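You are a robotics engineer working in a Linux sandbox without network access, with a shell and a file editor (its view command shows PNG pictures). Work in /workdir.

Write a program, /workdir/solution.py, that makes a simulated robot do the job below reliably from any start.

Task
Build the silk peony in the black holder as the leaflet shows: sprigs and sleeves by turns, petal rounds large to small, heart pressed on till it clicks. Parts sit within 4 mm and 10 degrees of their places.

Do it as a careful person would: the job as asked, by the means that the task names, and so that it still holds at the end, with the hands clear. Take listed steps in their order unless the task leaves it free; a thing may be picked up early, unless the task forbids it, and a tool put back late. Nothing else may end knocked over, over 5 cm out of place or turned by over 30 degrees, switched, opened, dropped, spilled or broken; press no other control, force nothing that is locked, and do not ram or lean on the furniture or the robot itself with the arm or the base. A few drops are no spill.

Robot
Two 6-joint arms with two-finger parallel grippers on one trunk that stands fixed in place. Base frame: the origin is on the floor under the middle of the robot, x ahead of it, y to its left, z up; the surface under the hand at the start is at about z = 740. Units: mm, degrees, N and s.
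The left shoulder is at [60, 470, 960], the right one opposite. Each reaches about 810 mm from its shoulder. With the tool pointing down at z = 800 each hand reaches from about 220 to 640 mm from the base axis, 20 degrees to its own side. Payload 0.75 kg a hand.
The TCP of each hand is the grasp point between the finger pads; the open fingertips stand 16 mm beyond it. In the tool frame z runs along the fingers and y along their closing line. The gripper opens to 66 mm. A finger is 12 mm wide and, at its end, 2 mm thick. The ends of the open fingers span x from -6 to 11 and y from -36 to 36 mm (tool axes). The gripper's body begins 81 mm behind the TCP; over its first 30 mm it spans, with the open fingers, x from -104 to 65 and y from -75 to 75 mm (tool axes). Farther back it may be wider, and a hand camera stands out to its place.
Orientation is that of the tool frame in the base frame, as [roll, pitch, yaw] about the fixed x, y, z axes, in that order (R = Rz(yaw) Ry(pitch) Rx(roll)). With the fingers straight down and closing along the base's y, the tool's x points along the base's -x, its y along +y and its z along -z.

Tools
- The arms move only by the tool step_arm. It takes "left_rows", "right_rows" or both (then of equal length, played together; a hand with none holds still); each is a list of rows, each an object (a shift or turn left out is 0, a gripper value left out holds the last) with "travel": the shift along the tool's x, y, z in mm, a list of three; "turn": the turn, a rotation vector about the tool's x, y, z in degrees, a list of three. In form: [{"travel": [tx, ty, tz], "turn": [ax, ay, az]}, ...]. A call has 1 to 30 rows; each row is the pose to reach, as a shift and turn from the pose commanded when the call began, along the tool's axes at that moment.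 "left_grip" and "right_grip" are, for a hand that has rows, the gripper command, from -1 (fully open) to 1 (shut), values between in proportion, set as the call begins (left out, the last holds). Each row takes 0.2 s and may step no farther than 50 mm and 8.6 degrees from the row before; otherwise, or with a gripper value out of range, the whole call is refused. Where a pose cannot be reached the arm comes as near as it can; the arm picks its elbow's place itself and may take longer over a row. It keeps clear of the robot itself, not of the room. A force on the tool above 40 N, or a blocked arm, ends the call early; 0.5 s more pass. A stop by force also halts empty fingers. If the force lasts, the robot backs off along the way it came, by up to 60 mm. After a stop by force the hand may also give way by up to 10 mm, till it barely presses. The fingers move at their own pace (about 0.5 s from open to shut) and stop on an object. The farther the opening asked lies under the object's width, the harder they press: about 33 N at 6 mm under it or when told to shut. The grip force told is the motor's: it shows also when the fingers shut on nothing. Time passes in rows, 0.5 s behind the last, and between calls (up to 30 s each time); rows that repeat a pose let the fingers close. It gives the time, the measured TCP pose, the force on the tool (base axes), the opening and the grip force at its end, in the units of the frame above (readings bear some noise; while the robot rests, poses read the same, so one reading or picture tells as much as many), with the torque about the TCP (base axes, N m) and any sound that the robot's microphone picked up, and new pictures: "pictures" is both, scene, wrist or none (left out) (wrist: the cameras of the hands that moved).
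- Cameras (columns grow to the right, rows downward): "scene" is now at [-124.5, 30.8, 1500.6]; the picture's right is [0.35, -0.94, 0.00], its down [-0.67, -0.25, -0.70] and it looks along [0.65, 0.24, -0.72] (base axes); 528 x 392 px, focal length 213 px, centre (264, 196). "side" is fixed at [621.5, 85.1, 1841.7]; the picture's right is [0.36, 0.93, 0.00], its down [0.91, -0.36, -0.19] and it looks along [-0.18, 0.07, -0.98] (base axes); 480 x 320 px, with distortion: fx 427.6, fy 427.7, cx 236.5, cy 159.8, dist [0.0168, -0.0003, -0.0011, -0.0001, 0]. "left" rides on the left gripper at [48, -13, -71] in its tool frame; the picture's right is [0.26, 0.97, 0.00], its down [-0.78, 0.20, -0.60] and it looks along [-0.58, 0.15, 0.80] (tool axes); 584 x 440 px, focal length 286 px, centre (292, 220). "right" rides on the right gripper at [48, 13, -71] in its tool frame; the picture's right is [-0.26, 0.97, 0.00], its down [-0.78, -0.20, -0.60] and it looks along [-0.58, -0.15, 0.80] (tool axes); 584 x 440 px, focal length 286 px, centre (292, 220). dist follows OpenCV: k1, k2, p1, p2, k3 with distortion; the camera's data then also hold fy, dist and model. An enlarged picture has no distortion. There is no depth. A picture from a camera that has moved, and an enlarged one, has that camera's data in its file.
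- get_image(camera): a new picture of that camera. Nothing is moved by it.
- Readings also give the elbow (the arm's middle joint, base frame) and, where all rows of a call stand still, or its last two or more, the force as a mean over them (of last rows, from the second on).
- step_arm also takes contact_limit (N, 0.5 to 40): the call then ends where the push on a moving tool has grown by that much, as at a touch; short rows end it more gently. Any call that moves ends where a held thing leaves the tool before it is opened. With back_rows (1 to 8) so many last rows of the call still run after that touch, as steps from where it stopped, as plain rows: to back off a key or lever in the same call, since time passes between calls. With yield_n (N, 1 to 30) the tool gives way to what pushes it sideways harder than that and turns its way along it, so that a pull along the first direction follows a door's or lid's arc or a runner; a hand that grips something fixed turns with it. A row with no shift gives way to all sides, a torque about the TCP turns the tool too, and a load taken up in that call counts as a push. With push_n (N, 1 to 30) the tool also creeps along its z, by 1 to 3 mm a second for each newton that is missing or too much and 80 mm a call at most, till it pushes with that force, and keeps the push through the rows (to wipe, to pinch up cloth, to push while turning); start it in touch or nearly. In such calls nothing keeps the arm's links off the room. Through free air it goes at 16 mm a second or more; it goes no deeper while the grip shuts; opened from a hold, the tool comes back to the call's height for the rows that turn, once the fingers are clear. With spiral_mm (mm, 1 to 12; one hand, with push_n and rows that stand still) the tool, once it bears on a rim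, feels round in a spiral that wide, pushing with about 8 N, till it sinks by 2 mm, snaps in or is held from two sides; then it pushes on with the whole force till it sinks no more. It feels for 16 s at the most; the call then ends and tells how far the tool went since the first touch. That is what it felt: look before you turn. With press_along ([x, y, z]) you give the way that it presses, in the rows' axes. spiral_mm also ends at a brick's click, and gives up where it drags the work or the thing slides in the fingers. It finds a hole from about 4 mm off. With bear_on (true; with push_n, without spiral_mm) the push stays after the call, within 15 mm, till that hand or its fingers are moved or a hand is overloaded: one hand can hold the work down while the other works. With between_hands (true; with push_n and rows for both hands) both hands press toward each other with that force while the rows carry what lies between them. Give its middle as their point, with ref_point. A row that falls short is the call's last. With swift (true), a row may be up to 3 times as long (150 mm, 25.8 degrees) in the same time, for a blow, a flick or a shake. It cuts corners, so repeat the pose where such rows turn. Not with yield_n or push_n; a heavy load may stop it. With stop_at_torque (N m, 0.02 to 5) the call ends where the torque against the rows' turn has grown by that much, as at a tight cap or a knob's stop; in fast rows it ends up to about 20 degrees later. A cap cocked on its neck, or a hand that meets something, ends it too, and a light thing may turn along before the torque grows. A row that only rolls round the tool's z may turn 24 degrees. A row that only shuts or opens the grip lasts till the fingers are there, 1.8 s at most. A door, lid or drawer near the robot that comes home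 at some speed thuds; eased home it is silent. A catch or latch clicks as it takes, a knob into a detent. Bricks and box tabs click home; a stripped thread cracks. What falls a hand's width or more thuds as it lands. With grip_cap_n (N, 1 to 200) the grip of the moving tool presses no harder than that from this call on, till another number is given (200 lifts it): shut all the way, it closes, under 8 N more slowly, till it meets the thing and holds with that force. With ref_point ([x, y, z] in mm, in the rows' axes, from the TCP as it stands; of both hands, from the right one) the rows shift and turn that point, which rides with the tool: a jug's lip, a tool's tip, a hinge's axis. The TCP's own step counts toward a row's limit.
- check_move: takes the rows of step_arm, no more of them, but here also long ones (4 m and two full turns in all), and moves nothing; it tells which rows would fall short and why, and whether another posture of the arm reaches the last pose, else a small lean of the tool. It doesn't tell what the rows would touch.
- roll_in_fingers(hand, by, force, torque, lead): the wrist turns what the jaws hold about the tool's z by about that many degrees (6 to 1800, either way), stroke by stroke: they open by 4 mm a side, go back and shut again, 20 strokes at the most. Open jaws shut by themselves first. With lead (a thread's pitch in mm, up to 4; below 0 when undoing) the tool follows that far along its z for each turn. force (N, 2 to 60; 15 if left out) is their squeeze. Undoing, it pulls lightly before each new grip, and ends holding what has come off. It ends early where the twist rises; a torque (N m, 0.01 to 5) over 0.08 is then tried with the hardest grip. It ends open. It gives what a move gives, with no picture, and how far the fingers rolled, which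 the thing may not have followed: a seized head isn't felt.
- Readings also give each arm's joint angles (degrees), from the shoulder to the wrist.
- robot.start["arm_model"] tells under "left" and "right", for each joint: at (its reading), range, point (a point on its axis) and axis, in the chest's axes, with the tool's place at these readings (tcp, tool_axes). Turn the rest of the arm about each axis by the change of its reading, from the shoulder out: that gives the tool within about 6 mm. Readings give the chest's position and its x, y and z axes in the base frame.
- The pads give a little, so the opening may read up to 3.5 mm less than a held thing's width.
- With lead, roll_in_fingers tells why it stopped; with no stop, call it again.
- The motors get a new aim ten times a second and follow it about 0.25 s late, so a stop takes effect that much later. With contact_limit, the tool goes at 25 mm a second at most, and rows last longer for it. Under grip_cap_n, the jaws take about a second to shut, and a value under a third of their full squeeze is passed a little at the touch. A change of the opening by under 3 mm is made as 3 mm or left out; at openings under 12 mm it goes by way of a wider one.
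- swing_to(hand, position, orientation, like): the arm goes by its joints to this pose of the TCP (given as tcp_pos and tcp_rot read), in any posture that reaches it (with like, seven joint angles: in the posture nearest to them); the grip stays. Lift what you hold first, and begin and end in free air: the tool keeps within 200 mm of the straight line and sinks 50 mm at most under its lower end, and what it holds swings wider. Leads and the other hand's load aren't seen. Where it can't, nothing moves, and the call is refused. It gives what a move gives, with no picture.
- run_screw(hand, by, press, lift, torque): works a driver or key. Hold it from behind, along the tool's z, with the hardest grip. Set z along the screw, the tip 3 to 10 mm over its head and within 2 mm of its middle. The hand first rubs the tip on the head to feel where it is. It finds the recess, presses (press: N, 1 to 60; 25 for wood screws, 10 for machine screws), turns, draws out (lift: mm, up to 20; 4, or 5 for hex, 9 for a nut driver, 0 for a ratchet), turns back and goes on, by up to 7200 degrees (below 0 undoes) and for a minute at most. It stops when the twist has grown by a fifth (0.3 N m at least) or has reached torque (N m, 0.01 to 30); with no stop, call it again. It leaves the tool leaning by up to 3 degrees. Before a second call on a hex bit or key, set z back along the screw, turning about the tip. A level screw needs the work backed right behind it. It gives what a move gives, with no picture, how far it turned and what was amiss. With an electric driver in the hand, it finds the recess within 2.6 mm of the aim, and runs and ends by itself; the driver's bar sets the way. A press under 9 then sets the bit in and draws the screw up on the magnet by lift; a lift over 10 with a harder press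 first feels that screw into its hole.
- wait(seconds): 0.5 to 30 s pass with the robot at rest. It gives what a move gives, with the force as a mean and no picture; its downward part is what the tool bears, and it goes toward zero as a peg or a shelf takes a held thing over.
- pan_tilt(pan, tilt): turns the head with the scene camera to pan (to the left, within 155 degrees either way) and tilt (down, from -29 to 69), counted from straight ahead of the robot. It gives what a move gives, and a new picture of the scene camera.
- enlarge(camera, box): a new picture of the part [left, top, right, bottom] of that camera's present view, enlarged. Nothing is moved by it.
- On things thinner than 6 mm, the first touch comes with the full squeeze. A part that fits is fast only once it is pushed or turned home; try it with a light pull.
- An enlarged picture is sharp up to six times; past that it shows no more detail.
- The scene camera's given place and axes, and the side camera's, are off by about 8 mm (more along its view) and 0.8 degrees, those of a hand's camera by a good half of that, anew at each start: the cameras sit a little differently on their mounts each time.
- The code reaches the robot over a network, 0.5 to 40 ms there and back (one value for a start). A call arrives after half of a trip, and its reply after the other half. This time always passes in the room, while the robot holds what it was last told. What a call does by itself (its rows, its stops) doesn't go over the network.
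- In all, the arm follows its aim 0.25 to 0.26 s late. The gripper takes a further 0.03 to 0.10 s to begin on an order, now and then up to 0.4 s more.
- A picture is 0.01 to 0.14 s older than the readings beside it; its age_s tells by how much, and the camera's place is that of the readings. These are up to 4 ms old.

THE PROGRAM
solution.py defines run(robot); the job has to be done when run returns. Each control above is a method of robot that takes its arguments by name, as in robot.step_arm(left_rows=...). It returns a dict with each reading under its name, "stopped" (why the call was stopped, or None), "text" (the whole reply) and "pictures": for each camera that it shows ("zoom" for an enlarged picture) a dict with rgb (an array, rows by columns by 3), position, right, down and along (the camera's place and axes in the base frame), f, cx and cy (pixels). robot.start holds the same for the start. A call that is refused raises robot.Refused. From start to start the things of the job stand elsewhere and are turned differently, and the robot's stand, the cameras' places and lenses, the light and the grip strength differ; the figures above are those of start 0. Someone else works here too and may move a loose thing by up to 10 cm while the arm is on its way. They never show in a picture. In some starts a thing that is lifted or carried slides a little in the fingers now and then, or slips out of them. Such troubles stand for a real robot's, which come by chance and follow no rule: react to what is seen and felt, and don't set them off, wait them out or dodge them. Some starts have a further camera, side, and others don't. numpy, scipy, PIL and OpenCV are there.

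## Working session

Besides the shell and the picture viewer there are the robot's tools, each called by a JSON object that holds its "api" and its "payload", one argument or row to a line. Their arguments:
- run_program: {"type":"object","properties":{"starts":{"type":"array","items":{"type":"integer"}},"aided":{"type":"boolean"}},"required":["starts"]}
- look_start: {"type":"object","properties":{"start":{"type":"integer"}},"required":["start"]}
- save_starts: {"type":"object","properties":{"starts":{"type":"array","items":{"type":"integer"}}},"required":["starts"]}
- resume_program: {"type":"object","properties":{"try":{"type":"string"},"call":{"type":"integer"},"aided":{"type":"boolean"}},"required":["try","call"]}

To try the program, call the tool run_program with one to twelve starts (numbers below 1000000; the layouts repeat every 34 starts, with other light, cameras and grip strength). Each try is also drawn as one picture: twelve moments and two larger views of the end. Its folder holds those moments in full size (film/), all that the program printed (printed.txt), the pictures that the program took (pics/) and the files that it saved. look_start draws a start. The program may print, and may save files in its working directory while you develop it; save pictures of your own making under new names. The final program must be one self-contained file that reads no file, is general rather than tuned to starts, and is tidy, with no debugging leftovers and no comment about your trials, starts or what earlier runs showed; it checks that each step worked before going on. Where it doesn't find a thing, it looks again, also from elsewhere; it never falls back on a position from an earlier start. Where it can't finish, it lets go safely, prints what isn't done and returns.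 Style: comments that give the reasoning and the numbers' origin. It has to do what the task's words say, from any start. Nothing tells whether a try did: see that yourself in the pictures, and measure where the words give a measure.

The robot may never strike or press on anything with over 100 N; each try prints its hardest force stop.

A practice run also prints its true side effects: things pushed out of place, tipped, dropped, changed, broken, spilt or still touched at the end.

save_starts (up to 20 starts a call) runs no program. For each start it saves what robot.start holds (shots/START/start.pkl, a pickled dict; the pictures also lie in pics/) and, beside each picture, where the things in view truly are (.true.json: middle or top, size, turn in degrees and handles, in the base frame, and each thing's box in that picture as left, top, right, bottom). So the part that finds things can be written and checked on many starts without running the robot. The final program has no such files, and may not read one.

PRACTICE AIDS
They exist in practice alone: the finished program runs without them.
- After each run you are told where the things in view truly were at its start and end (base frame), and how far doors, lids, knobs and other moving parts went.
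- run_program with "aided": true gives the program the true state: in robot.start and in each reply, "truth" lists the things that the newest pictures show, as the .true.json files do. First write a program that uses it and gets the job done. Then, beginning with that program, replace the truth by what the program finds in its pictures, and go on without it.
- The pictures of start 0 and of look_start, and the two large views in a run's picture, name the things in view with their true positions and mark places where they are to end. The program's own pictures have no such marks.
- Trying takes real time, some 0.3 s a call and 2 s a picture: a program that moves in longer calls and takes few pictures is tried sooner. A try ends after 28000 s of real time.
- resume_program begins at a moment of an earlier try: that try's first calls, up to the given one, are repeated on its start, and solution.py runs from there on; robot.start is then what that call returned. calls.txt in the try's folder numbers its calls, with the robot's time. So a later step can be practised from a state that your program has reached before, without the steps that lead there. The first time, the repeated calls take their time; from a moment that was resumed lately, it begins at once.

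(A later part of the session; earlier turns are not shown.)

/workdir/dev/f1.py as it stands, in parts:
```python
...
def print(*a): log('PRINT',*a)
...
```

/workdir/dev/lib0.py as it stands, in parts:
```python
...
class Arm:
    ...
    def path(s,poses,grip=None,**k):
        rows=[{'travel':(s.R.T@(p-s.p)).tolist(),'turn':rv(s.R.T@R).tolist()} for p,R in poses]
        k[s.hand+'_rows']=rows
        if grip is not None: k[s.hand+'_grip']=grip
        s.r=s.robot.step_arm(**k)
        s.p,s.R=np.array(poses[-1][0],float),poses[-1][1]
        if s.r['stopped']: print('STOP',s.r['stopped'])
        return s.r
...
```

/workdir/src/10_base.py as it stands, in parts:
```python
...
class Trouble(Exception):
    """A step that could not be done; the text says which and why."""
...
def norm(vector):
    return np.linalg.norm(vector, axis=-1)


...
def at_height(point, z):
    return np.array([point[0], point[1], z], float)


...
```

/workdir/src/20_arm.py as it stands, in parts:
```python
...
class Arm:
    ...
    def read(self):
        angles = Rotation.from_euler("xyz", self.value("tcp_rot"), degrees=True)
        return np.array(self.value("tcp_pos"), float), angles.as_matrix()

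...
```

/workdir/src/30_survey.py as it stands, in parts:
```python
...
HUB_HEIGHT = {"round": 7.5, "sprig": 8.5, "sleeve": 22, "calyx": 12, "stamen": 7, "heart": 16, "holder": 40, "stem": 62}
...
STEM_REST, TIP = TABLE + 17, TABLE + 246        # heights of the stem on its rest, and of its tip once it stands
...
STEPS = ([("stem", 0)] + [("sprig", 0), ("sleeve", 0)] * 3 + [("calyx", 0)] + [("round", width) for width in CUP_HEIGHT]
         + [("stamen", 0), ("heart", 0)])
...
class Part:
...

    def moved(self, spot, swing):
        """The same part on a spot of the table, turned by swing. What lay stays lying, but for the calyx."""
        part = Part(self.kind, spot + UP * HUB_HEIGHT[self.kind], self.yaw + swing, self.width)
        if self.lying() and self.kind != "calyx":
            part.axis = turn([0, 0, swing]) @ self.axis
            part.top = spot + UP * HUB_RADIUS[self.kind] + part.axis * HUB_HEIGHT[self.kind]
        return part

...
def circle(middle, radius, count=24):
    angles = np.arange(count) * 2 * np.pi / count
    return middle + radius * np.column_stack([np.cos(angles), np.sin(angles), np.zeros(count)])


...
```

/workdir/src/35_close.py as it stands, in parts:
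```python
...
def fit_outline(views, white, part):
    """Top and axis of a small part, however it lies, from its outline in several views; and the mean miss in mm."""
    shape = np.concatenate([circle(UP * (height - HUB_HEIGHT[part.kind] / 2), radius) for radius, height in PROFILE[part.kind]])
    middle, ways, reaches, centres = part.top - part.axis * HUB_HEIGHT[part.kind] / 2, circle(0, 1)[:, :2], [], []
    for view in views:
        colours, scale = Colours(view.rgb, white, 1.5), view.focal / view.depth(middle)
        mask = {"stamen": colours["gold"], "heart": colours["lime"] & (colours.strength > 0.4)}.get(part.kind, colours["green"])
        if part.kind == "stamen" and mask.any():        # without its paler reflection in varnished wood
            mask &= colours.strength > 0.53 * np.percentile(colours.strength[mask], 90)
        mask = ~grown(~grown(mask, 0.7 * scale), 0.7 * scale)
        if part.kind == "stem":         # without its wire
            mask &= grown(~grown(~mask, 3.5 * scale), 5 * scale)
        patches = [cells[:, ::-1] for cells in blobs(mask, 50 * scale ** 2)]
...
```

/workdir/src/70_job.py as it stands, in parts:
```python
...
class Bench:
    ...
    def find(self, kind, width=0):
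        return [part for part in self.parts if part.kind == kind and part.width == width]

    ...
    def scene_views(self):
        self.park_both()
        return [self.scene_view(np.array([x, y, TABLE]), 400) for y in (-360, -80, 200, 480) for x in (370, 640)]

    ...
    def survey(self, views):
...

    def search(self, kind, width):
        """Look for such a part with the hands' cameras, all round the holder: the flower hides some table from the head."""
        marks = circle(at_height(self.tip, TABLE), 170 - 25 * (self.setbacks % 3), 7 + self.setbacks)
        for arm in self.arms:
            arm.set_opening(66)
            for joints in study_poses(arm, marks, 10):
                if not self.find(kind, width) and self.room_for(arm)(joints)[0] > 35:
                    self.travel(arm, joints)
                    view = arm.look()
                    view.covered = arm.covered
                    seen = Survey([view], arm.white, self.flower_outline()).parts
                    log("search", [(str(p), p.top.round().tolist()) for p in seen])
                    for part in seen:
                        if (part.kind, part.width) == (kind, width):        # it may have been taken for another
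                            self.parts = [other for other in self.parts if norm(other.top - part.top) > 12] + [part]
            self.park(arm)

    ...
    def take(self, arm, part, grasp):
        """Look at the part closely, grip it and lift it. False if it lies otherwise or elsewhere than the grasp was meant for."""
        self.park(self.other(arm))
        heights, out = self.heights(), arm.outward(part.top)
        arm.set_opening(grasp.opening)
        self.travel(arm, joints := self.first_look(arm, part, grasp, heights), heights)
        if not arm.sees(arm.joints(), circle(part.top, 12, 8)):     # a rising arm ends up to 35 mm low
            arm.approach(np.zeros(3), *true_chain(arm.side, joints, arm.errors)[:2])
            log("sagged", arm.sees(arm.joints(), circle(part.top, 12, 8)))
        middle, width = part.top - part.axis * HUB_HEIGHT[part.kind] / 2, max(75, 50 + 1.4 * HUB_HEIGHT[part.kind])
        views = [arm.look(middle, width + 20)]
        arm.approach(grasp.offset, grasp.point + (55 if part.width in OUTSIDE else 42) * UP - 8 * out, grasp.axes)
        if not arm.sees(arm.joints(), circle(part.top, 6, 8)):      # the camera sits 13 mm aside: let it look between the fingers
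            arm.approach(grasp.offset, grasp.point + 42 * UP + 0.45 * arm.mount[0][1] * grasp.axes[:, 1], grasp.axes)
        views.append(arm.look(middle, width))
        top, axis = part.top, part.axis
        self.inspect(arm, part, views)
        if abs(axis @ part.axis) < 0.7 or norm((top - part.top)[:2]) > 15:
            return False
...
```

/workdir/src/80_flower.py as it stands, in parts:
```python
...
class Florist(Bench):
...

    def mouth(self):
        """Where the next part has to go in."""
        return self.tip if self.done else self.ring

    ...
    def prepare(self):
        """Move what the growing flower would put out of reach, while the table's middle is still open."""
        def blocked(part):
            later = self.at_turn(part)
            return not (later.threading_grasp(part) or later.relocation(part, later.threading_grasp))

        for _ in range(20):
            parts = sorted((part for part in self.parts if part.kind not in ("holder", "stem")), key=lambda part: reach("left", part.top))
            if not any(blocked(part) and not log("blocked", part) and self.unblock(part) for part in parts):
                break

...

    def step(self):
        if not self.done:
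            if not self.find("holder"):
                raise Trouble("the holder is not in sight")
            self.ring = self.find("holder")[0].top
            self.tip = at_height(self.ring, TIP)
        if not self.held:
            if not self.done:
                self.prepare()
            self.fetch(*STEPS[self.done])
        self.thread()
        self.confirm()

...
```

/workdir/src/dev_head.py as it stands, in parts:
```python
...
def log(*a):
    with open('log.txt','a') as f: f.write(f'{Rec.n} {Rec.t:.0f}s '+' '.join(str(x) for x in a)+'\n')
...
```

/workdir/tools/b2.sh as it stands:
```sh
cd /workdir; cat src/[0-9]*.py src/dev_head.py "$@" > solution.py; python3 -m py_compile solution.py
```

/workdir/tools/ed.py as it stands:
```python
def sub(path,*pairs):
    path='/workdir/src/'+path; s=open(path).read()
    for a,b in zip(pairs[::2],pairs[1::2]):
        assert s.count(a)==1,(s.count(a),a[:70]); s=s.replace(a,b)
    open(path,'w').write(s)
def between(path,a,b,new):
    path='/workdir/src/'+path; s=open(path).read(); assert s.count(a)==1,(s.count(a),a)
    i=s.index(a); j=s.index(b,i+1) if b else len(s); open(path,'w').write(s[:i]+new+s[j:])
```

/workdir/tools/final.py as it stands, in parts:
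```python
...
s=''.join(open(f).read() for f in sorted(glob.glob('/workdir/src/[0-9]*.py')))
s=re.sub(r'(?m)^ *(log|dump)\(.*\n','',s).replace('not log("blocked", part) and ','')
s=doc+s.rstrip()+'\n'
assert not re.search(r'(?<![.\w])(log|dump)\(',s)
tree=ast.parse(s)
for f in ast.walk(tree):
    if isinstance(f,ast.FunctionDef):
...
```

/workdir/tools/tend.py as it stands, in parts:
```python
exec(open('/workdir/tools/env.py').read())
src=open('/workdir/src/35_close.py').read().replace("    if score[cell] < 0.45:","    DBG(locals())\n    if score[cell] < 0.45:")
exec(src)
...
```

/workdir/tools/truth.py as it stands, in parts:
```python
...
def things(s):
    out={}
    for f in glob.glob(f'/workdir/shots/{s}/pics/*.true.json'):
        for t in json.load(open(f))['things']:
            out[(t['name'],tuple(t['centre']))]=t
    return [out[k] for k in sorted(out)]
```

View /workdir/view/a.png

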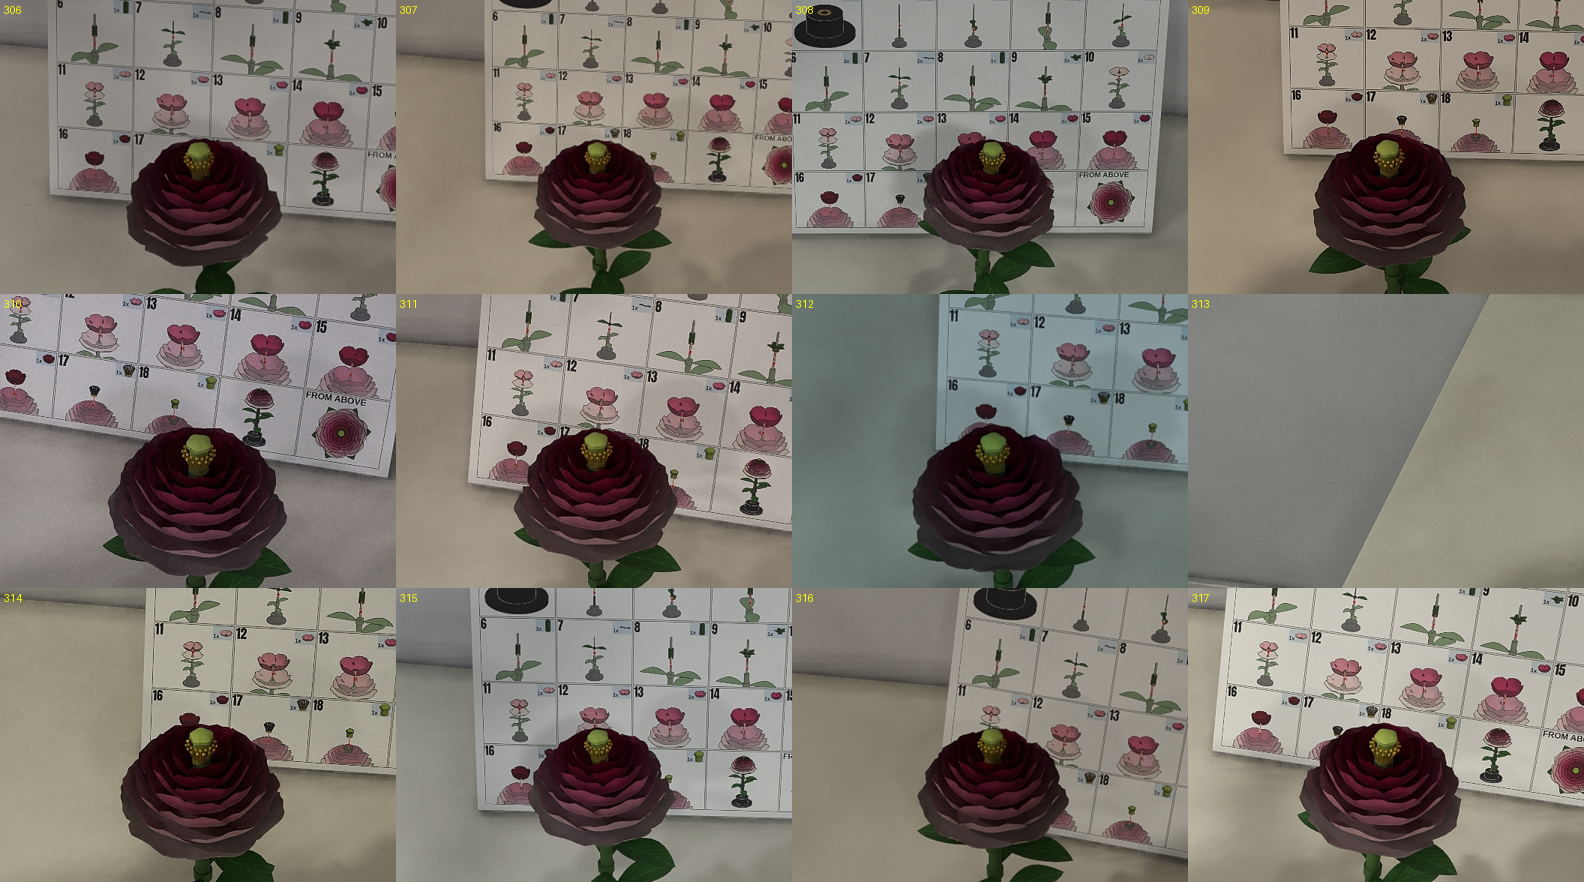

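```bash
cd /workdir && cat > /tmp/e.py <<'E'
exec(open('/workdir/tools/ed.py').read())
sub('30_survey.py','''    def moved(self, spot, swing):
''','''    def middle(self):
        return self.top - self.axis * HUB_HEIGHT[self.kind] / 2

    def moved(self, spot, swing):
''')
sub('35_close.py','''    middle, ways, reaches, centres = part.top - part.axis * HUB_HEIGHT[part.kind] / 2, circle(0, 1)[:, :2], [], []
''','''    middle, ways, reaches, centres = part.middle(), circle(0, 1)[:, :2], [], []
''')
sub('70_job.py','''        middle, width = part.top - part.axis * HUB_HEIGHT[part.kind] / 2, max(75, 50 + 1.4 * HUB_HEIGHT[part.kind])
''','''        middle, width = part.middle(), max(75, 50 + 1.4 * HUB_HEIGHT[part.kind])
''','''    def search(self, kind, width):
''','''    def refresh(self):
        """Someone may have moved things. What is within the survey's error of its place is better known from before."""
        known = list(self.parts)
        self.survey(self.scene_views())
        for number, new in enumerate(self.parts):
            apart = {old: norm((old.middle() - new.middle())[:2]) for old in known if old.kind == new.kind}
            if apart and min(apart.values()) < 14:
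                self.parts[number] = min(apart, key=apart.get)
                known.remove(self.parts[number])
        log("refresh", "gone", [(str(p), p.top.round().tolist()) for p in known])

    def search(self, kind, width):
''')
sub('80_flower.py','''        """Move what the growing flower would put out of reach, while the table's middle is still open."""
''','''        """Move what the growing flower would put out of reach, while no leaves cover the table's middle."""
''','''        for _ in range(20):
            parts = sorted((part for part in self.parts if part.kind not in''','''        for _ in range(20):
            self.refresh()
            self.find_place()
            parts = sorted((part for part in self.parts if part.kind not in''','''    def step(self):
        if not self.done:
            if not self.find("holder"):
                raise Trouble("the holder is not in sight")
            self.ring = self.find("holder")[0].top
            self.tip = at_height(self.ring, TIP)
        if not self.held:
            if not self.done:
                self.prepare()
''','''    def step(self):
        self.find_place()
        if not self.held:
            if self.done < 2:
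                self.prepare()
''','''    def mouth(self):
''','''    def find_place(self):
        """Till the stem stands, the holder shows where the flower will be."""
        if not self.done:
            if not self.find("holder"):
                raise Trouble("the holder is not in sight")
            self.ring = self.find("holder")[0].top
            self.tip = at_height(self.ring, TIP)

    def mouth(self):
''')
E
python3 /tmp/e.py && grep -n "\.middle\b" src/*.py | head; cat dev/f1.py; sh tools/b2.sh dev/f1.py; sh tools/dry.sh 1 4 7 11 14 15 18 19
```

```text
src/35_close.py:90:    middle, ways, reaches, centres = part.middle(), circle(0, 1)[:, :2], [], []
src/70_job.py:87:            apart = {old: norm((old.middle() - new.middle())[:2]) for old in known if old.kind == new.kind}
src/70_job.py:254:        middle, width = part.middle(), max(75, 50 + 1.4 * HUB_HEIGHT[part.kind])
main=run
def print(*a): log('PRINT',*a)
def run(robot): guarded(main,robot)
1 ok takes 26 draws 1 blocked ['70 mm'] troubles [] tilt>33: 2 35s
4 ok takes 29 draws 0 blocked ['42 mm', 'sleev', 'sprig'] troubles [] tilt>33: 2 70s
7 ok takes 28 draws 0 blocked ['70 mm', '84 mm'] troubles [] tilt>33: 2 59s
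11 ok takes 29 draws 0 blocked ['70 mm', 'sleev', 'sprig'] troubles [] tilt>33: 4 69s
14 ok takes 32 draws 0 blocked ['70 mm', 'sprig'] troubles [] tilt>33: 17 84s
15 ok takes 25 draws 0 blocked ['sprig'] troubles [] tilt>33: 3 40s
19 ok takes 24 draws 1 blocked ['70 mm', 'sleev', 'stame'] troubles [] tilt>33: 4 36s
18 ok takes 30 draws 0 blocked ['70 mm', 'sprig'] troubles [] tilt>33: 5 70s
```

```bash
cd /workdir && cat > /tmp/e.py <<'E'
exec(open('/workdir/tools/ed.py').read())
sub('70_job.py','''                known.remove(self.parts[number])
''','''                known.remove(self.parts[number])
        # What is still needed and has turned up nowhere else was only overlooked.
        self.parts += [old for old in known if len(self.find(old.kind, old.width)) < STEPS[self.done:].count((old.kind, old.width))]
''')
E
grep -q "only overlooked" src/70_job.py || python3 /tmp/e.py; grep -n "def refresh" -A13 src/70_job.py; sh tools/b2.sh dev/f1.py
```

```text
82:    def refresh(self):
83-        """Someone may have moved things. What is within the survey's error of its place is better known from before."""
84-        known = list(self.parts)
85-        self.survey(self.scene_views())
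86-        for number, new in enumerate(self.parts):
87-            apart = {old: norm((old.middle() - new.middle())[:2]) for old in known if old.kind == new.kind}
88-            if apart and min(apart.values()) < 14:
89-                self.parts[number] = min(apart, key=apart.get)
90-                known.remove(self.parts[number])
91-        # What is still needed and has turned up nowhere else was only overlooked.
92-        self.parts += [old for old in known if len(self.find(old.kind, old.width)) < STEPS[self.done:].count((old.kind, old.width))]
93-        log("refresh", "gone", [(str(p), p.top.round().tolist()) for p in known])
94-
95-    def search(self, kind, width):
```

{"api": "run_program", "payload": {
  "starts": [313,299,314]
}}

```text
start 313: the program ran to its end; ended at 1787 s after 1340 calls; force stops 0; side effects: none; picture: runs/092_start313/film.png
truly, at the start (base frame, mm): stem holder middle [442.0, 44.0, 760.0], turned 5.0 degrees; flower stem middle [298.0, 63.0, 757.0], turned 178.0 degrees; leaf sprig middle [399.0, -318.0, 746.0], turned -86.0 degrees; stem sleeve middle [367.0, -58.0, 751.0], turned 52.0 degrees; leaf sprig middle [465.0, -329.0, 746.0], turned -92.0 degrees; stem sleeve middle [263.0, -137.0, 751.0], turned 54.0 degrees; leaf sprig middle [557.0, -301.0, 746.0], turned -107.0 degrees; stem sleeve middle [307.0, -400.0, 751.0], turned 155.0 degrees; calyx middle [488.0, -188.0, 746.0], turned -152.0 degrees; petal round middle [645.0, 329.0, 747.0], turned 90.0 degrees; petal round middle [413.0, 195.0, 751.0], turned -65.0 degrees; petal round middle [372.0, 359.0, 754.0], turned -57.0 degrees; petal round middle [600.0, 58.0, 754.0], turned -7.0 degrees; petal round middle [588.0, -58.0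, 753.0], turned 32.0 degrees; petal round middle [386.0, -135.0, 752.0], turned 17.0 degrees; petal round middle [478.0, -67.0, 750.0], turned 67.0 degrees
truly, at the end (base frame, mm): stem holder middle [442.0, 44.0, 760.0], turned 5.0 degrees; flower stem middle [442.0, 44.0, 868.0], turned -87.0 degrees; leaf sprig middle [442.0, 44.0, 818.0], turned -54.0 degrees; stem sleeve middle [441.0, 45.0, 832.0], turned 61.0 degrees; leaf sprig middle [441.0, 44.0, 849.0], turned 179.0 degrees; stem sleeve middle [441.0, 44.0, 863.0], turned 107.0 degrees; leaf sprig middle [441.0, 44.0, 879.0], turned -104.0 degrees; stem sleeve middle [442.0, 44.0, 893.0], turned 171.0 degrees; calyx middle [442.0, 43.0, 910.0], turned -116.0 degrees; petal round middle [441.0, 44.0, 923.0], turned 61.0 degrees; petal round middle [441.0, 45.0, 935.0], turned -90.0 degrees; petal round middle [441.0, 45.0, 945.0], turned -34.0 degrees; petal round middle [441.0, 44.0, 953.0], turned 112.0 degrees; petal round middle [442.0, 44.0, 959.0], turned 5.0 degrees; petal round middle [441.0, 44.0, 965.0], turned 40.0 degrees; petal round middle [441.0, 44.0, 971.0], turned 47.0 degrees

start 299: the program ran to its end; ended at 1793 s after 1305 calls; force stops 0; side effects: none; picture: runs/092_start299/film.png
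truly, at the start (base frame, mm): stem holder middle [415.0, 90.0, 760.0], turned -119.0 degrees; flower stem middle [289.0, 149.0, 757.0], turned 173.0 degrees; leaf sprig middle [385.0, -286.0, 746.0], turned -97.0 degrees; stem sleeve middle [415.0, -29.0, 751.0], turned 8.0 degrees; leaf sprig middle [447.0, -248.0, 746.0], turned -88.0 degrees; stem sleeve middle [271.0, -176.0, 751.0], turned -146.0 degrees; leaf sprig middle [504.0, -279.0, 746.0], turned -93.0 degrees; stem sleeve middle [320.0, -363.0, 751.0], turned 113.0 degrees; calyx middle [555.0, -177.0, 746.0], turned 63.0 degrees; petal round middle [664.0, 416.0, 747.0], turned -18.0 degrees; petal round middle [421.0, 241.0, 751.0], turned -88.0 degrees; petal round middle [508.0, 399.0, 754.0], turned -179.0 degrees; petal round middle [543.0, 174.0, 754.0], turned -3.0 degrees; petal round middle [555.0, 0.0, 753.0], turned 9.0 degrees; petal round middle [392.0, -116.0, 752.0], turned 67.0 degrees; petal round middle [521.0, -88.0, 750.0], turned 1.0 degrees
truly, at the end (base frame, mm): stem holder middle [415.0, 90.0, 760.0], turned -119.0 degrees; flower stem middle [415.0, 90.0, 868.0], turned -85.0 degrees; leaf sprig middle [416.0, 89.0, 849.0], turned -177.0 degrees; stem sleeve middle [415.0, 89.0, 863.0], turned -122.0 degrees; leaf sprig middle [415.0, 90.0, 818.0], turned -49.0 degrees; stem sleeve middle [415.0, 89.0, 832.0], turned -106.0 degrees; leaf sprig middle [415.0, 90.0, 879.0], turned -121.0 degrees; stem sleeve middle [415.0, 89.0, 893.0], turned 65.0 degrees; calyx middle [415.0, 89.0, 910.0], turned -11.0 degrees; petal round middle [415.0, 90.0, 923.0], turned -65.0 degrees; petal round middle [415.0, 89.0, 935.0], turned -104.0 degrees; petal round middle [415.0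, 89.0, 945.0], turned 148.0 degrees; petal round middle [415.0, 89.0, 953.0], turned 35.0 degrees; petal round middle [415.0, 89.0, 959.0], turned 7.0 degrees; petal round middle [415.0, 90.0, 965.0], turned 82.0 degrees; petal round middle [415.0, 89.0, 971.0], turned -62.0 degrees

start 314: the program ran to its end; ended at 2422 s after 1948 calls; force stops 3, the hardest at 40 N; side effects: none; picture: runs/092_start314/film.png
truly, at the start (base frame, mm): stem holder middle [444.0, 97.0, 760.0], turned -90.0 degrees; flower stem middle [307.0, 166.0, 757.0], turned -177.0 degrees; leaf sprig middle [400.0, -229.0, 746.0], turned -88.0 degrees; stem sleeve middle [354.0, 83.0, 751.0], turned -136.0 degrees; leaf sprig middle [466.0, -252.0, 746.0], turned -83.0 degrees; stem sleeve middle [276.0, -135.0, 751.0], turned -177.0 degrees; leaf sprig middle [533.0, -262.0, 746.0], turned -90.0 degrees; stem sleeve middle [440.0, -377.0, 751.0], turned -49.0 degrees; calyx middle [310.0, -289.0, 754.0], turned -32.0 degrees; petal round middle [641.0, 351.0, 747.0], turned 55.0 degrees; petal round middle [426.0, 258.0, 751.0], turned -79.0 degrees; petal round middle [445.0, 405.0, 754.0], turned -29.0 degrees; petal round middle [572.0, 169.0, 754.0], turned 126.0 degrees; petal round middle [580.0, -1.0, 753.0], turned 85.0 degrees; petal round middle [388.0, -61.0, 752.0], turned 27.0 degrees; petal round middle [479.0, -14.0, 750.0], turned 89.0 degrees
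truly, at the end (base frame, mm): stem holder middle [501.0, 67.0, 760.0], turned -89.0 degrees; flower stem middle [502.0, 66.0, 868.0], turned -78.0 degrees; leaf sprig middle [502.0, 66.0, 818.0], turned 142.0 degrees; stem sleeve middle [501.0, 66.0, 832.0], turned -128.0 degrees; leaf sprig middle [502.0, 66.0, 849.0], turned -169.0 degrees; stem sleeve middle [502.0, 67.0, 863.0], turned -112.0 degrees; leaf sprig middle [502.0, 66.0, 879.0], turned 79.0 degrees; stem sleeve middle [502.0, 67.0, 893.0], turned 12.0 degrees; calyx middle [502.0, 67.0, 910.0], turned -19.0 degrees; petal round middle [501.0, 66.0, 923.0], turned 26.0 degrees; petal round middle [501.0, 67.0, 935.0], turned -62.0 degrees; petal round middle [502.0, 67.0, 945.0], turned -74.0 degrees; petal round middle [502.0, 66.0, 953.0], turned 145.0 degrees; petal round middle [502.0, 67.0, 959.0], turned 80.0 degrees; petal round middle [502.0, 67.0, 965.0], turned 37.0 degrees; petal round middle [502.0, 67.0, 971.0], turned 100.0 degrees
```

```bash
cd /workdir; for n in 313 299 314; do echo == $n; grep "refresh\|TROUBLE\|PRINT\|SHORT\|relocate.*\|draw" runs/092_start$n/log.txt | grep -v "relocate" | cut -c1-200; done
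```

```text
== 313
77 102s refresh gone []
113 156s refresh gone []
147 197s refresh gone []
179 237s refresh gone []
237 320s refresh gone []
509 707s TROUBLE the sprig is not where it was, or stands on its head
1206 1632s TROUBLE the stamen did not go in
1340 1787s PRINT The peony is built, and its heart has clicked home.
== 299
77 103s refresh gone []
112 162s refresh gone []
145 219s refresh gone []
180 279s refresh gone []
238 355s refresh gone []
1305 1792s PRINT The peony is built, and its heart has clicked home.
== 314
77 103s refresh gone []
110 155s refresh gone [('holder', [447.0, 93.0, 780.0])]
143 196s refresh gone []
143 196s draw 70 mm petal round right [582.72  -7.62 747.49] 0 70 40 25
172 233s refresh gone []
234 311s refresh gone []
267 349s refresh gone []
1331 1797s SHORT 1 []
1331 1797s TROUBLE the left arm stopped short: stopped in row 1 (left hand): the force on the tool passed its limit at 40 N (the readings are from after the stop); the commanded pose is now the measur
1420 1889s SHORT 2 []
1426 1893s TROUBLE the heart did not click
1516 1986s SHORT 1 []
1516 1986s TROUBLE the left arm stopped short: stopped in row 1 (left hand): the force on the tool passed its limit at 40 N (the readings are from after the stop); the commanded pose is now the measur
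1606 2081s TROUBLE the heart did not click
1705 2181s TROUBLE the heart did not click
1795 2276s TROUBLE the heart did not click
1828 2312s TROUBLE the heart is not where it was, or stands on its head
1848 2331s TROUBLE the heart is not where it was, or stands on its head
1869 2351s TROUBLE the heart is not where it was, or stands on its head
1890 2372s TROUBLE the heart is not where it was, or stands on its head
1911 2392s TROUBLE the heart is not where it was, or stands on its head
1932 2412s TROUBLE the heart is not where it was, or stands on its head
1948 2422s PRINT Not finished: the heart is not where it was, or stands on its head. Still to go on: heart
```

```bash
cd /workdir && awk '$1>=1270' runs/092_start314/log.txt | grep "press\|shove\|eased\|pulled\|gripped\|TROUBLE\|led \|outline\|survey" | cut -c1-150 | awk '{ if ($3=="press") {n++; if (n%3==0) print} else {print; n=0} }' | head -120
```

```text
1275 1744s gripped heart 14.5 -58.94374148256534 30 [-0.5   0.   -0.87] [12.7   0.   25.24]
1300 1774s led 3.1133222240049143 [ 0.34 -0.57  6.33]
1303 1776s press [0.46 0.06 2.16] [-11.5, 9.9, -4.8] 1 [-0.58 -0.11  0.02]
1306 1778s press [-0.52 -0.11  4.6 ] [-9.9, 9.6, -2.8] -4 [0.14 0.05 0.03]
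1309 1780s press [-0.18  0.69  6.59] [2.7, -2.3, 7.0] -10 [-0.39 -0.41  0.03]
1312 1783s press [ 1.29 -0.58  6.59] [-9.2, 8.8, 2.8] -17 [0.08 0.12 0.1 ]
1315 1785s press [-1.72  1.69  6.58] [3.6, -3.6, 15.0] -25 [-0.39 -0.54  0.08]
1318 1787s press [-1.44  0.11  6.93] [8.3, -7.6, 19.2] -32 [-0.19 -0.32  0.07]
1321 1789s press [-0.71 -0.76 10.27] [9.3, -7.3, 23.4] -36 [ 0.01 -0.23  0.13]
1324 1791s press [ 0.69  1.1  10.91] [3.3, -4.5, 22.9] -43 [-0.13 -0.27 -0.4 ]
1327 1794s press [-1.22  0.68 11.8 ] [-0.3, -0.3, 24.3] -49 [-0.32 -0.21  0.  ]
1330 1796s press [-1.61  0.15 12.42] [2.7, -2.2, 30.6] -56 [-0.26 -0.4   0.11]
1331 1797s TROUBLE the left arm stopped short: stopped in row 1 (left hand): the force on the tool passed its limit at 40 N (the readings are from aft
1347 1809s survey [('holder', [505.0, 61.0, 780.0])] 1
1361 1831s outline heart [335.42  12.63 752.72] [ 0.02 -0.04  1.  ] 0.1291927680889252
1369 1840s gripped heart 14.5 -43.94374148256534 30 [-0.5  -0.   -0.86] [13.09  0.   25.07]
1396 1871s led 3.1684941729075558 [ 0.01 -0.86  6.56]
1399 1873s press [1.37 0.06 6.57] [-7.6, 6.9, -4.7] 16 [-0.16 -0.29 -0.12]
1402 1875s press [-0.9  -0.26  6.39] [-13.2, 10.8, -5.2] 8 [-0.09  0.03 -0.13]
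1405 1878s press [-2.3   2.57  6.87] [10.9, -9.1, 13.8] 1 [-0.7  -0.62  0.01]
1408 1880s press [0.95 0.07 6.59] [4.3, -4.3, 11.7] -7 [-0.16  0.11  0.02]
1411 1882s press [-1.18  0.86  7.03] [6.7, -7.2, 16.9] -14 [-0.43 -0.58  0.1 ]
1414 1884s press [ 0.13 -0.03  7.19] [-1.1, 0.8, 15.9] -21 [-0.16 -0.15  0.13]
1417 1886s press [ 0.02 -0.69  6.91] [-8.0, 8.7, 16.4] -29 [-0.03 -0.15 -0.03]
1420 1889s shove [-6.2   5.87 12.04] [5.0, -5.0, 5.2] 0 [-0.3  -0.31 -0.07]
1421 1891s eased [-1.19 -0.94 -5.3 ] [13.5, -13.7, 3.2] [-0.57 -1.12  0.21]
1425 1893s pulled [  0.62  -0.15 -12.03] 0.0020976027397260344
1426 1893s TROUBLE the heart did not click
1442 1905s survey [('holder', [505.0, 61.0, 780.0])] 1
1457 1928s outline heart [335.55   9.78 753.46] [-0.02  0.    1.  ] 0.1298770891073773
1465 1936s gripped heart 14.8 -58.94374148256534 30 [-0.5   0.   -0.87] [11.42 -0.   24.15]
1487 1965s led 1.5268420306139596 [-1.55  1.1   6.72]
1490 1967s press [ 0.92 -0.69  6.35] [-11.1, 10.0, 0.6] 2 [-0.04  0.23 -0.09]
1493 1969s press [-2.39 -0.11  6.71] [-6.6, 7.2, 3.7] -5 [-0.31 -0.45  0.38]
1496 1971s press [-0.53  1.17  6.69] [1.6, -1.9, 11.8] -12 [-0.25 -0.38 -0.02]
1499 1973s press [-0.43  0.32  6.62] [6.5, -6.8, 19.3] -20 [-0.12 -0.37 -0.08]
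1502 1976s press [ 0.05 -1.    7.15] [3.7, -3.5, 21.4] -27 [-0.04  0.09 -0.03]
1505 1978s press [-0.15  0.33  8.36] [-8.6, 8.3, 16.0] -33 [-0.12 -0.21  0.47]
1508 1980s press [-0.06  0.31 10.44] [-6.3, 5.8, 19.8] -38 [-0.05 -0.17 -0.11]
1511 1982s press [-1.23  0.63 10.78] [-1.0, 0.1, 27.8] -45 [-0.38 -0.27  0.11]
1514 1985s press [-1.16  0.5  11.29] [5.0, -3.9, 34.1] -52 [-0.31 -0.33  0.06]
1516 1986s TROUBLE the left arm stopped short: stopped in row 1 (left hand): the force on the tool passed its limit at 40 N (the readings are from aft
1532 1999s survey [('holder', [505.0, 61.0, 780.0])] 1
1547 2022s outline heart [334.72  10.38 753.69] [-0.03  0.02  1.  ] 0.14119249159149977
1555 2030s gripped heart 14.5 -58.94374148256534 30 [-0.5  -0.   -0.86] [12.38  0.   24.6 ]
1580 2060s led 2.4074412976146444 [-0.09 -0.48  5.13]
1583 2062s press [1.73 0.32 5.21] [-7.4, 6.9, -3.3] 18 [-0.31 -0.2  -0.2 ]
1586 2064s press [-1.12  0.05 -0.63] [-13.2, 11.3, -2.6] 5 [-0.11  0.03  0.14]
1589 2066s press [-1.79  1.91 -0.5 ] [10.5, -9.0, 12.4] -3 [-0.32 -0.59 -0.09]
1592 2069s press [ 1.86 -1.34 -0.4 ] [-3.8, 2.6, 10.6] -10 [ 0.09 -0.02 -0.05]
1595 2071s press [-2.06 -0.19 -0.58] [-9.3, 7.9, 9.6] -18 [-0.31 -0.21 -0.04]
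1598 2073s press [0.14 0.17 6.28] [8.5, -7.7, 20.9] -19 [0.42 0.11 0.24]
1599 2074s shove [ 1.07  1.48 11.07] [-15.7, 14.4, 22.3] -53 [ 1.03  1.01 -0.39]
1600 2079s eased [0.77 0.01 5.8 ] [12.6, -12.5, 1.8] [ 0.02 -0.2   0.32]
1605 2081s pulled [-0.82 -0.38 -5.05] -0.009647415940224169
1606 2081s TROUBLE the heart did not click
1622 2093s survey [('holder', [505.0, 61.0, 780.0])] 1
1637 2115s outline heart [333.32  14.09 753.53] [-0.02 -0.    1.  ] 0.12867963828858
1645 2124s gripped heart 14.8 -58.94374148256534 30 [-0.51  0.   -0.86] [13.87  0.   24.81]
1670 2154s led 3.3471558323968935 [-1.    0.06  6.14]
1673 2156s press [ 1.67 -0.39  3.32] [-10.3, 9.0, -4.7] 14 [-0.13  0.02  0.07]
1676 2158s press [-1.09 -0.47  5.24] [-12.2, 10.0, -2.6] 8 [ 0.07 -0.3  -0.03]
1679 2160s press [-1.32  2.02  6.21] [5.0, -4.9, 7.1] 2 [-0.66 -0.32  0.01]
1682 2162s press [-0.59  0.46  6.49] [10.1, -7.8, 15.5] -5 [-0.26 -0.27  0.04]
1685 2165s press [-0.37 -0.01  6.39] [6.8, -7.4, 16.8] -13 [-0.33 -0.21  0.2 ]
1688 2167s press [-0.01 -0.12  6.31] [3.9, -3.4, 19.3] -20 [-0.06 -0.32 -0.16]
1691 2169s press [0.5  0.59 6.28] [-8.4, 7.3, 15.5] -28 [-0.32 -0.08  0.04]
1694 2171s press [-0.23 -0.01  6.82] [-3.0, 3.0, 20.5] -35 [-0.06 -0.18  0.08]
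1697 2173s press [-0.42  0.93 11.01] [7.6, -6.1, 28.3] -38 [-0.13 -0.12  0.05]
1700 2179s eased [ 1.18 -0.31  6.02] [3.0, -3.0, -2.2] [-0.06  0.08 -0.12]
1704 2181s pulled [-1.01 -0.18 -1.21] -0.0021326276463262683
1705 2181s TROUBLE the heart did not click
1721 2193s survey [('holder', [505.0, 61.0, 780.0])] 1
1736 2216s outline heart [336.02  12.77 753.63] [-0.02  0.01  1.  ] 0.1273776918071968
1743 2224s gripped heart 14.8 -58.94374148256534 30 [-0.5  -0.   -0.87] [12.82 -0.   24.99]
1768 2254s led 2.9515318202718746 [ 1.17 -0.64  5.24]
1771 2256s press [ 0.21  0.23 -1.3 ] [-10.8, 11.6, -5.4] 11 [-0.51 -0.53  0.1 ]
1774 2258s press [-1.17  1.47 -0.28] [3.9, -4.6, 8.1] 4 [-0.3  -0.32 -0.11]
1777 2260s press [ 1.4  -0.34  0.68] [4.8, -4.2, 8.5] -2 [-0.03  0.1  -0.27]
1780 2263s press [-1.2  -1.22  7.16] [2.4, -2.7, 10.0] -3 [0.23 0.15 0.23]
1783 2265s press [ 1.31 -0.11 10.49] [-5.0, 4.7, 4.8] -7 [-0.04 -0.01  0.03]
1786 2267s press [-0.42  1.51 10.51] [3.3, -4.2, 15.0] -15 [-0.37 -0.26 -0.1 ]
1789 2269s shove [-3.69  0.21 20.23] [-9.5, 7.0, 24.7] -53 [ 0.24  0.12 -0.1 ]
1790 2275s eased [ 1.54 -1.44  9.61] [6.5, -5.0, -3.6] [0.04 0.32 0.02]
1794 2276s pulled [ 0.19  0.36 -0.83] -0.03125
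1795 2276s TROUBLE the heart did not click
1811 2288s survey [('holder', [505.0, 61.0, 780.0])] 1
1828 2312s outline heart [339.88   2.01 738.69] [ 0.1  -0.   -0.99] 0.1456274999198972
1828 2312s TROUBLE the heart is not where it was, or stands on its head
1843 2320s survey [('heart', [337.0, 4.0, 756.0]), ('holder', [505.0, 61.0, 780.0])] 1
1848 2331s outline heart [340.2    2.92 737.37] [ 0.04  0.12 -0.99] 0.17674232170708312
1848 2331s TROUBLE the heart is not where it was, or stands on its head
1864 2341s survey [('heart', [337.0, 4.0, 756.0]), ('holder', [505.0, 61.0, 780.0])] 1
1869 2351s outline heart [339.51   2.34 739.03] [ 0.1  -0.   -0.99] 0.14244609504223193
1869 2351s TROUBLE the heart is not where it was, or stands on its head
1885 2361s survey [('heart', [337.0, 4.0, 756.0]), ('holder', [505.0, 61.0, 780.0])] 1
1890 2372s outline heart [340.37   2.6  737.44] [ 0.02  0.14 -0.99] 0.1934332166326673
1890 2372s TROUBLE the heart is not where it was, or stands on its head
1906 2381s survey [('heart', [337.0, 4.0, 756.0]), ('holder', [505.0, 61.0, 780.0])] 1
1911 2392s outline heart [339.96   2.59 737.65] [ 0.05  0.12 -0.99] 0.16516579336239764
1911 2392s TROUBLE the heart is not where it was, or stands on its head
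1927 2402s survey [('heart', [337.0, 4.0, 756.0]), ('holder', [505.0, 61.0, 780.0])] 1
1932 2412s outline heart [339.91   2.6  737.57] [ 0.08  0.1  -0.99] 0.16102726178831447
1932 2412s TROUBLE the heart is not where it was, or stands on its head
1948 2422s survey [('heart', [337.0, 4.0, 756.0]), ('holder', [505.0, 61.0, 780.0])] 1
```

View /workdir/runs/092_start314/film.png

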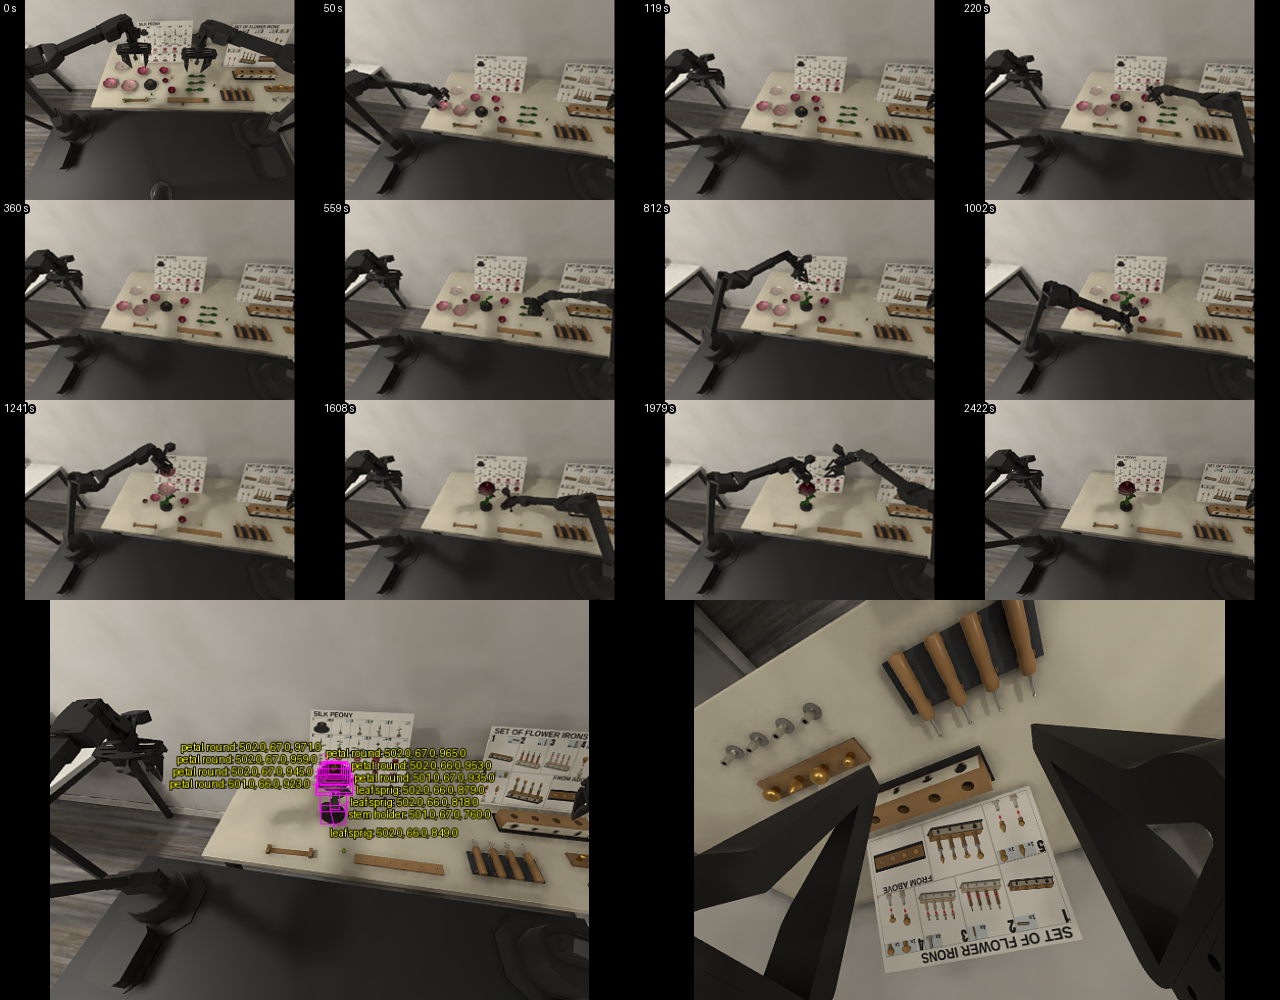

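```bash
cd /workdir && ls -t dev | tr '\n' ' '; echo; grep -l -i "heart\|press" dev/*.py | grep -v "dev/r.py" | xargs wc -l; ls runs | grep -i "259\|301" | tr '\n' ' '; grep -n "def press" -A26 backup/src_063/80_flower.py | cut -c1-170
```

```text
r.py e1.py e0.py e22.py e21.py e20.py seat.py e19.py r4.py r3.py r2.py x1.py r1.py f1.py e18.py e17.py e16.py f3.py f2.py e15.py e14.py e13.py e11.py e12.py lib3.py e9.py e10.py e8.py e7.py e6.py e5.py lib2.py calfit2.py e4.py lib1.py calfit.py e3.py kin.py e2.py lib0.py 
   46 dev/e14.py
   23 dev/e16.py
   21 dev/e17.py
   27 dev/e18.py
   33 dev/e19.py
   49 dev/lib0.py
   13 dev/seat.py
   34 dev/x1.py
  246 total
064_start259 067_start259 068_start259 069_start259 070_start259 071_start259 072_start259 073_start259 074_start259 087_start301 292:    def press(self, foot, aim, axes):
293-        """Push the heart home, harder and harder, till it clicks.
294-
295-        It catches only if it is straight, so the fingers keep hold, and the soft wrist is turned against the load."""
296-        arm, (tcp, turned) = self.left, self.left.command
297-        for _ in range(36):             # a newton a step; push fits take up to 25 N, and the robot stops at 40
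298-            if self.link.clicked or norm(arm.value("wrist_force")) > 37:
299-                break
300-            lack = self.sink(foot, aim, 2.5, axes)
301-            log("press", lack, arm.value("wrist_force"), round(arm.command[0][2] - arm.read()[0][2]), turn_of(arm.pose()[1] @ axes.T))
302-        # Steering could now pry it off. On the straight way back to the unloaded command, friction keeps the hand still.
303-        arm.shift(tcp + 4 * UP - arm.command[0], turn_of(turned @ arm.command[1].T), pace=4)
304-        log("eased", aim - arm.point(foot), arm.value("wrist_force"), turn_of(arm.pose()[1] @ axes.T))
305-        if not self.link.clicked:       # a light pull tells: a heart that is fast lifts the flower
306-            before, height = self.petals_shown(), arm.point(foot)[2] + 7
307-            for _ in range(15):
308-                if arm.point(foot)[2] < height:
309-                    arm.approach(foot, at_height(aim, arm.point(foot)[2] + 3), axes)
310-            log("pulled", at_height(aim, height) - arm.point(foot), self.petals_shown() - before)
311-            if self.petals_shown() < before + 0.03:         # 7 mm make about 0.06
312-                raise Trouble("the heart did not click")
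313-
314-    def set_down(self):
315-        """Put what a hand holds, if anything, on the nearest free place."""
316-        if self.held:
317-            place = self.free_place(*self.held, lambda moved: True, True)
318-            if place is None:
```

```bash
cd /workdir && python3 - <<'E'
import glob,re,os
# every logged first press: force reading at which it ended, and whether it clicked at the first go
rows=[]
for d in sorted(glob.glob('runs/0[5-9]*_start*')):
    f=d+'/log.txt'
    if not os.path.exists(f): continue
    L=open(f).read().split('\n')
    P=[k for k,l in enumerate(L) if ' press [' in l]
    if not P or not any('calibrated' in l for l in L): continue
    k=P[0]; seq=[]
    while k<len(L) and ' press [' in L[k]:
        m=re.search(r'press \[(.*?)\] \[(.*?)\] (-?\d+)',L[k]); 
        if m: seq.append((float(m[1].split()[2]),float(m[2].split(',')[2]),int(m[3])))
        k+=1
    tr=[l for l in L[P[0]:] if 'TROUBLE' in l]
    if seq: rows.append((os.path.basename(d),round(max(s[1] for s in seq)),len(tr),any('is built' in l for l in L)))
print(len(rows),'runs'); print('first go ok, peak readings:',sorted(r[1] for r in rows if r[2]==0))
print([r for r in rows if r[2]])
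E
```

```text
94 runs
first go ok, peak readings: [9, 9, 10, 11, 11, 11, 11, 11, 12, 12, 12, 13, 13, 13, 13, 14, 14, 14, 14, 14, 14, 14, 14, 14, 15, 15, 15, 15, 16, 16, 16, 16, 16, 17, 17, 17, 17, 17, 17, 17, 17, 17, 18, 18, 18, 18, 18, 18, 18, 18, 18, 18, 18, 19, 19, 19, 19, 19, 19, 19, 20, 20, 20, 20, 20, 20, 20, 21, 21, 21, 21, 21, 21, 22, 22, 22, 22, 22, 23, 23, 23, 23, 24, 30]
[('050_start90', 35, 2, True), ('051_start111', 34, 1, True), ('051_start122', 34, 1, True), ('051_start130', 36, 4, True), ('063_start214', 22, 1, True), ('064_start257', 36, 12, False), ('064_start259', 35, 3, True), ('077_start257', 22, 1, True), ('087_start301', 32, 7, True), ('092_start314', 31, 12, False)]
```

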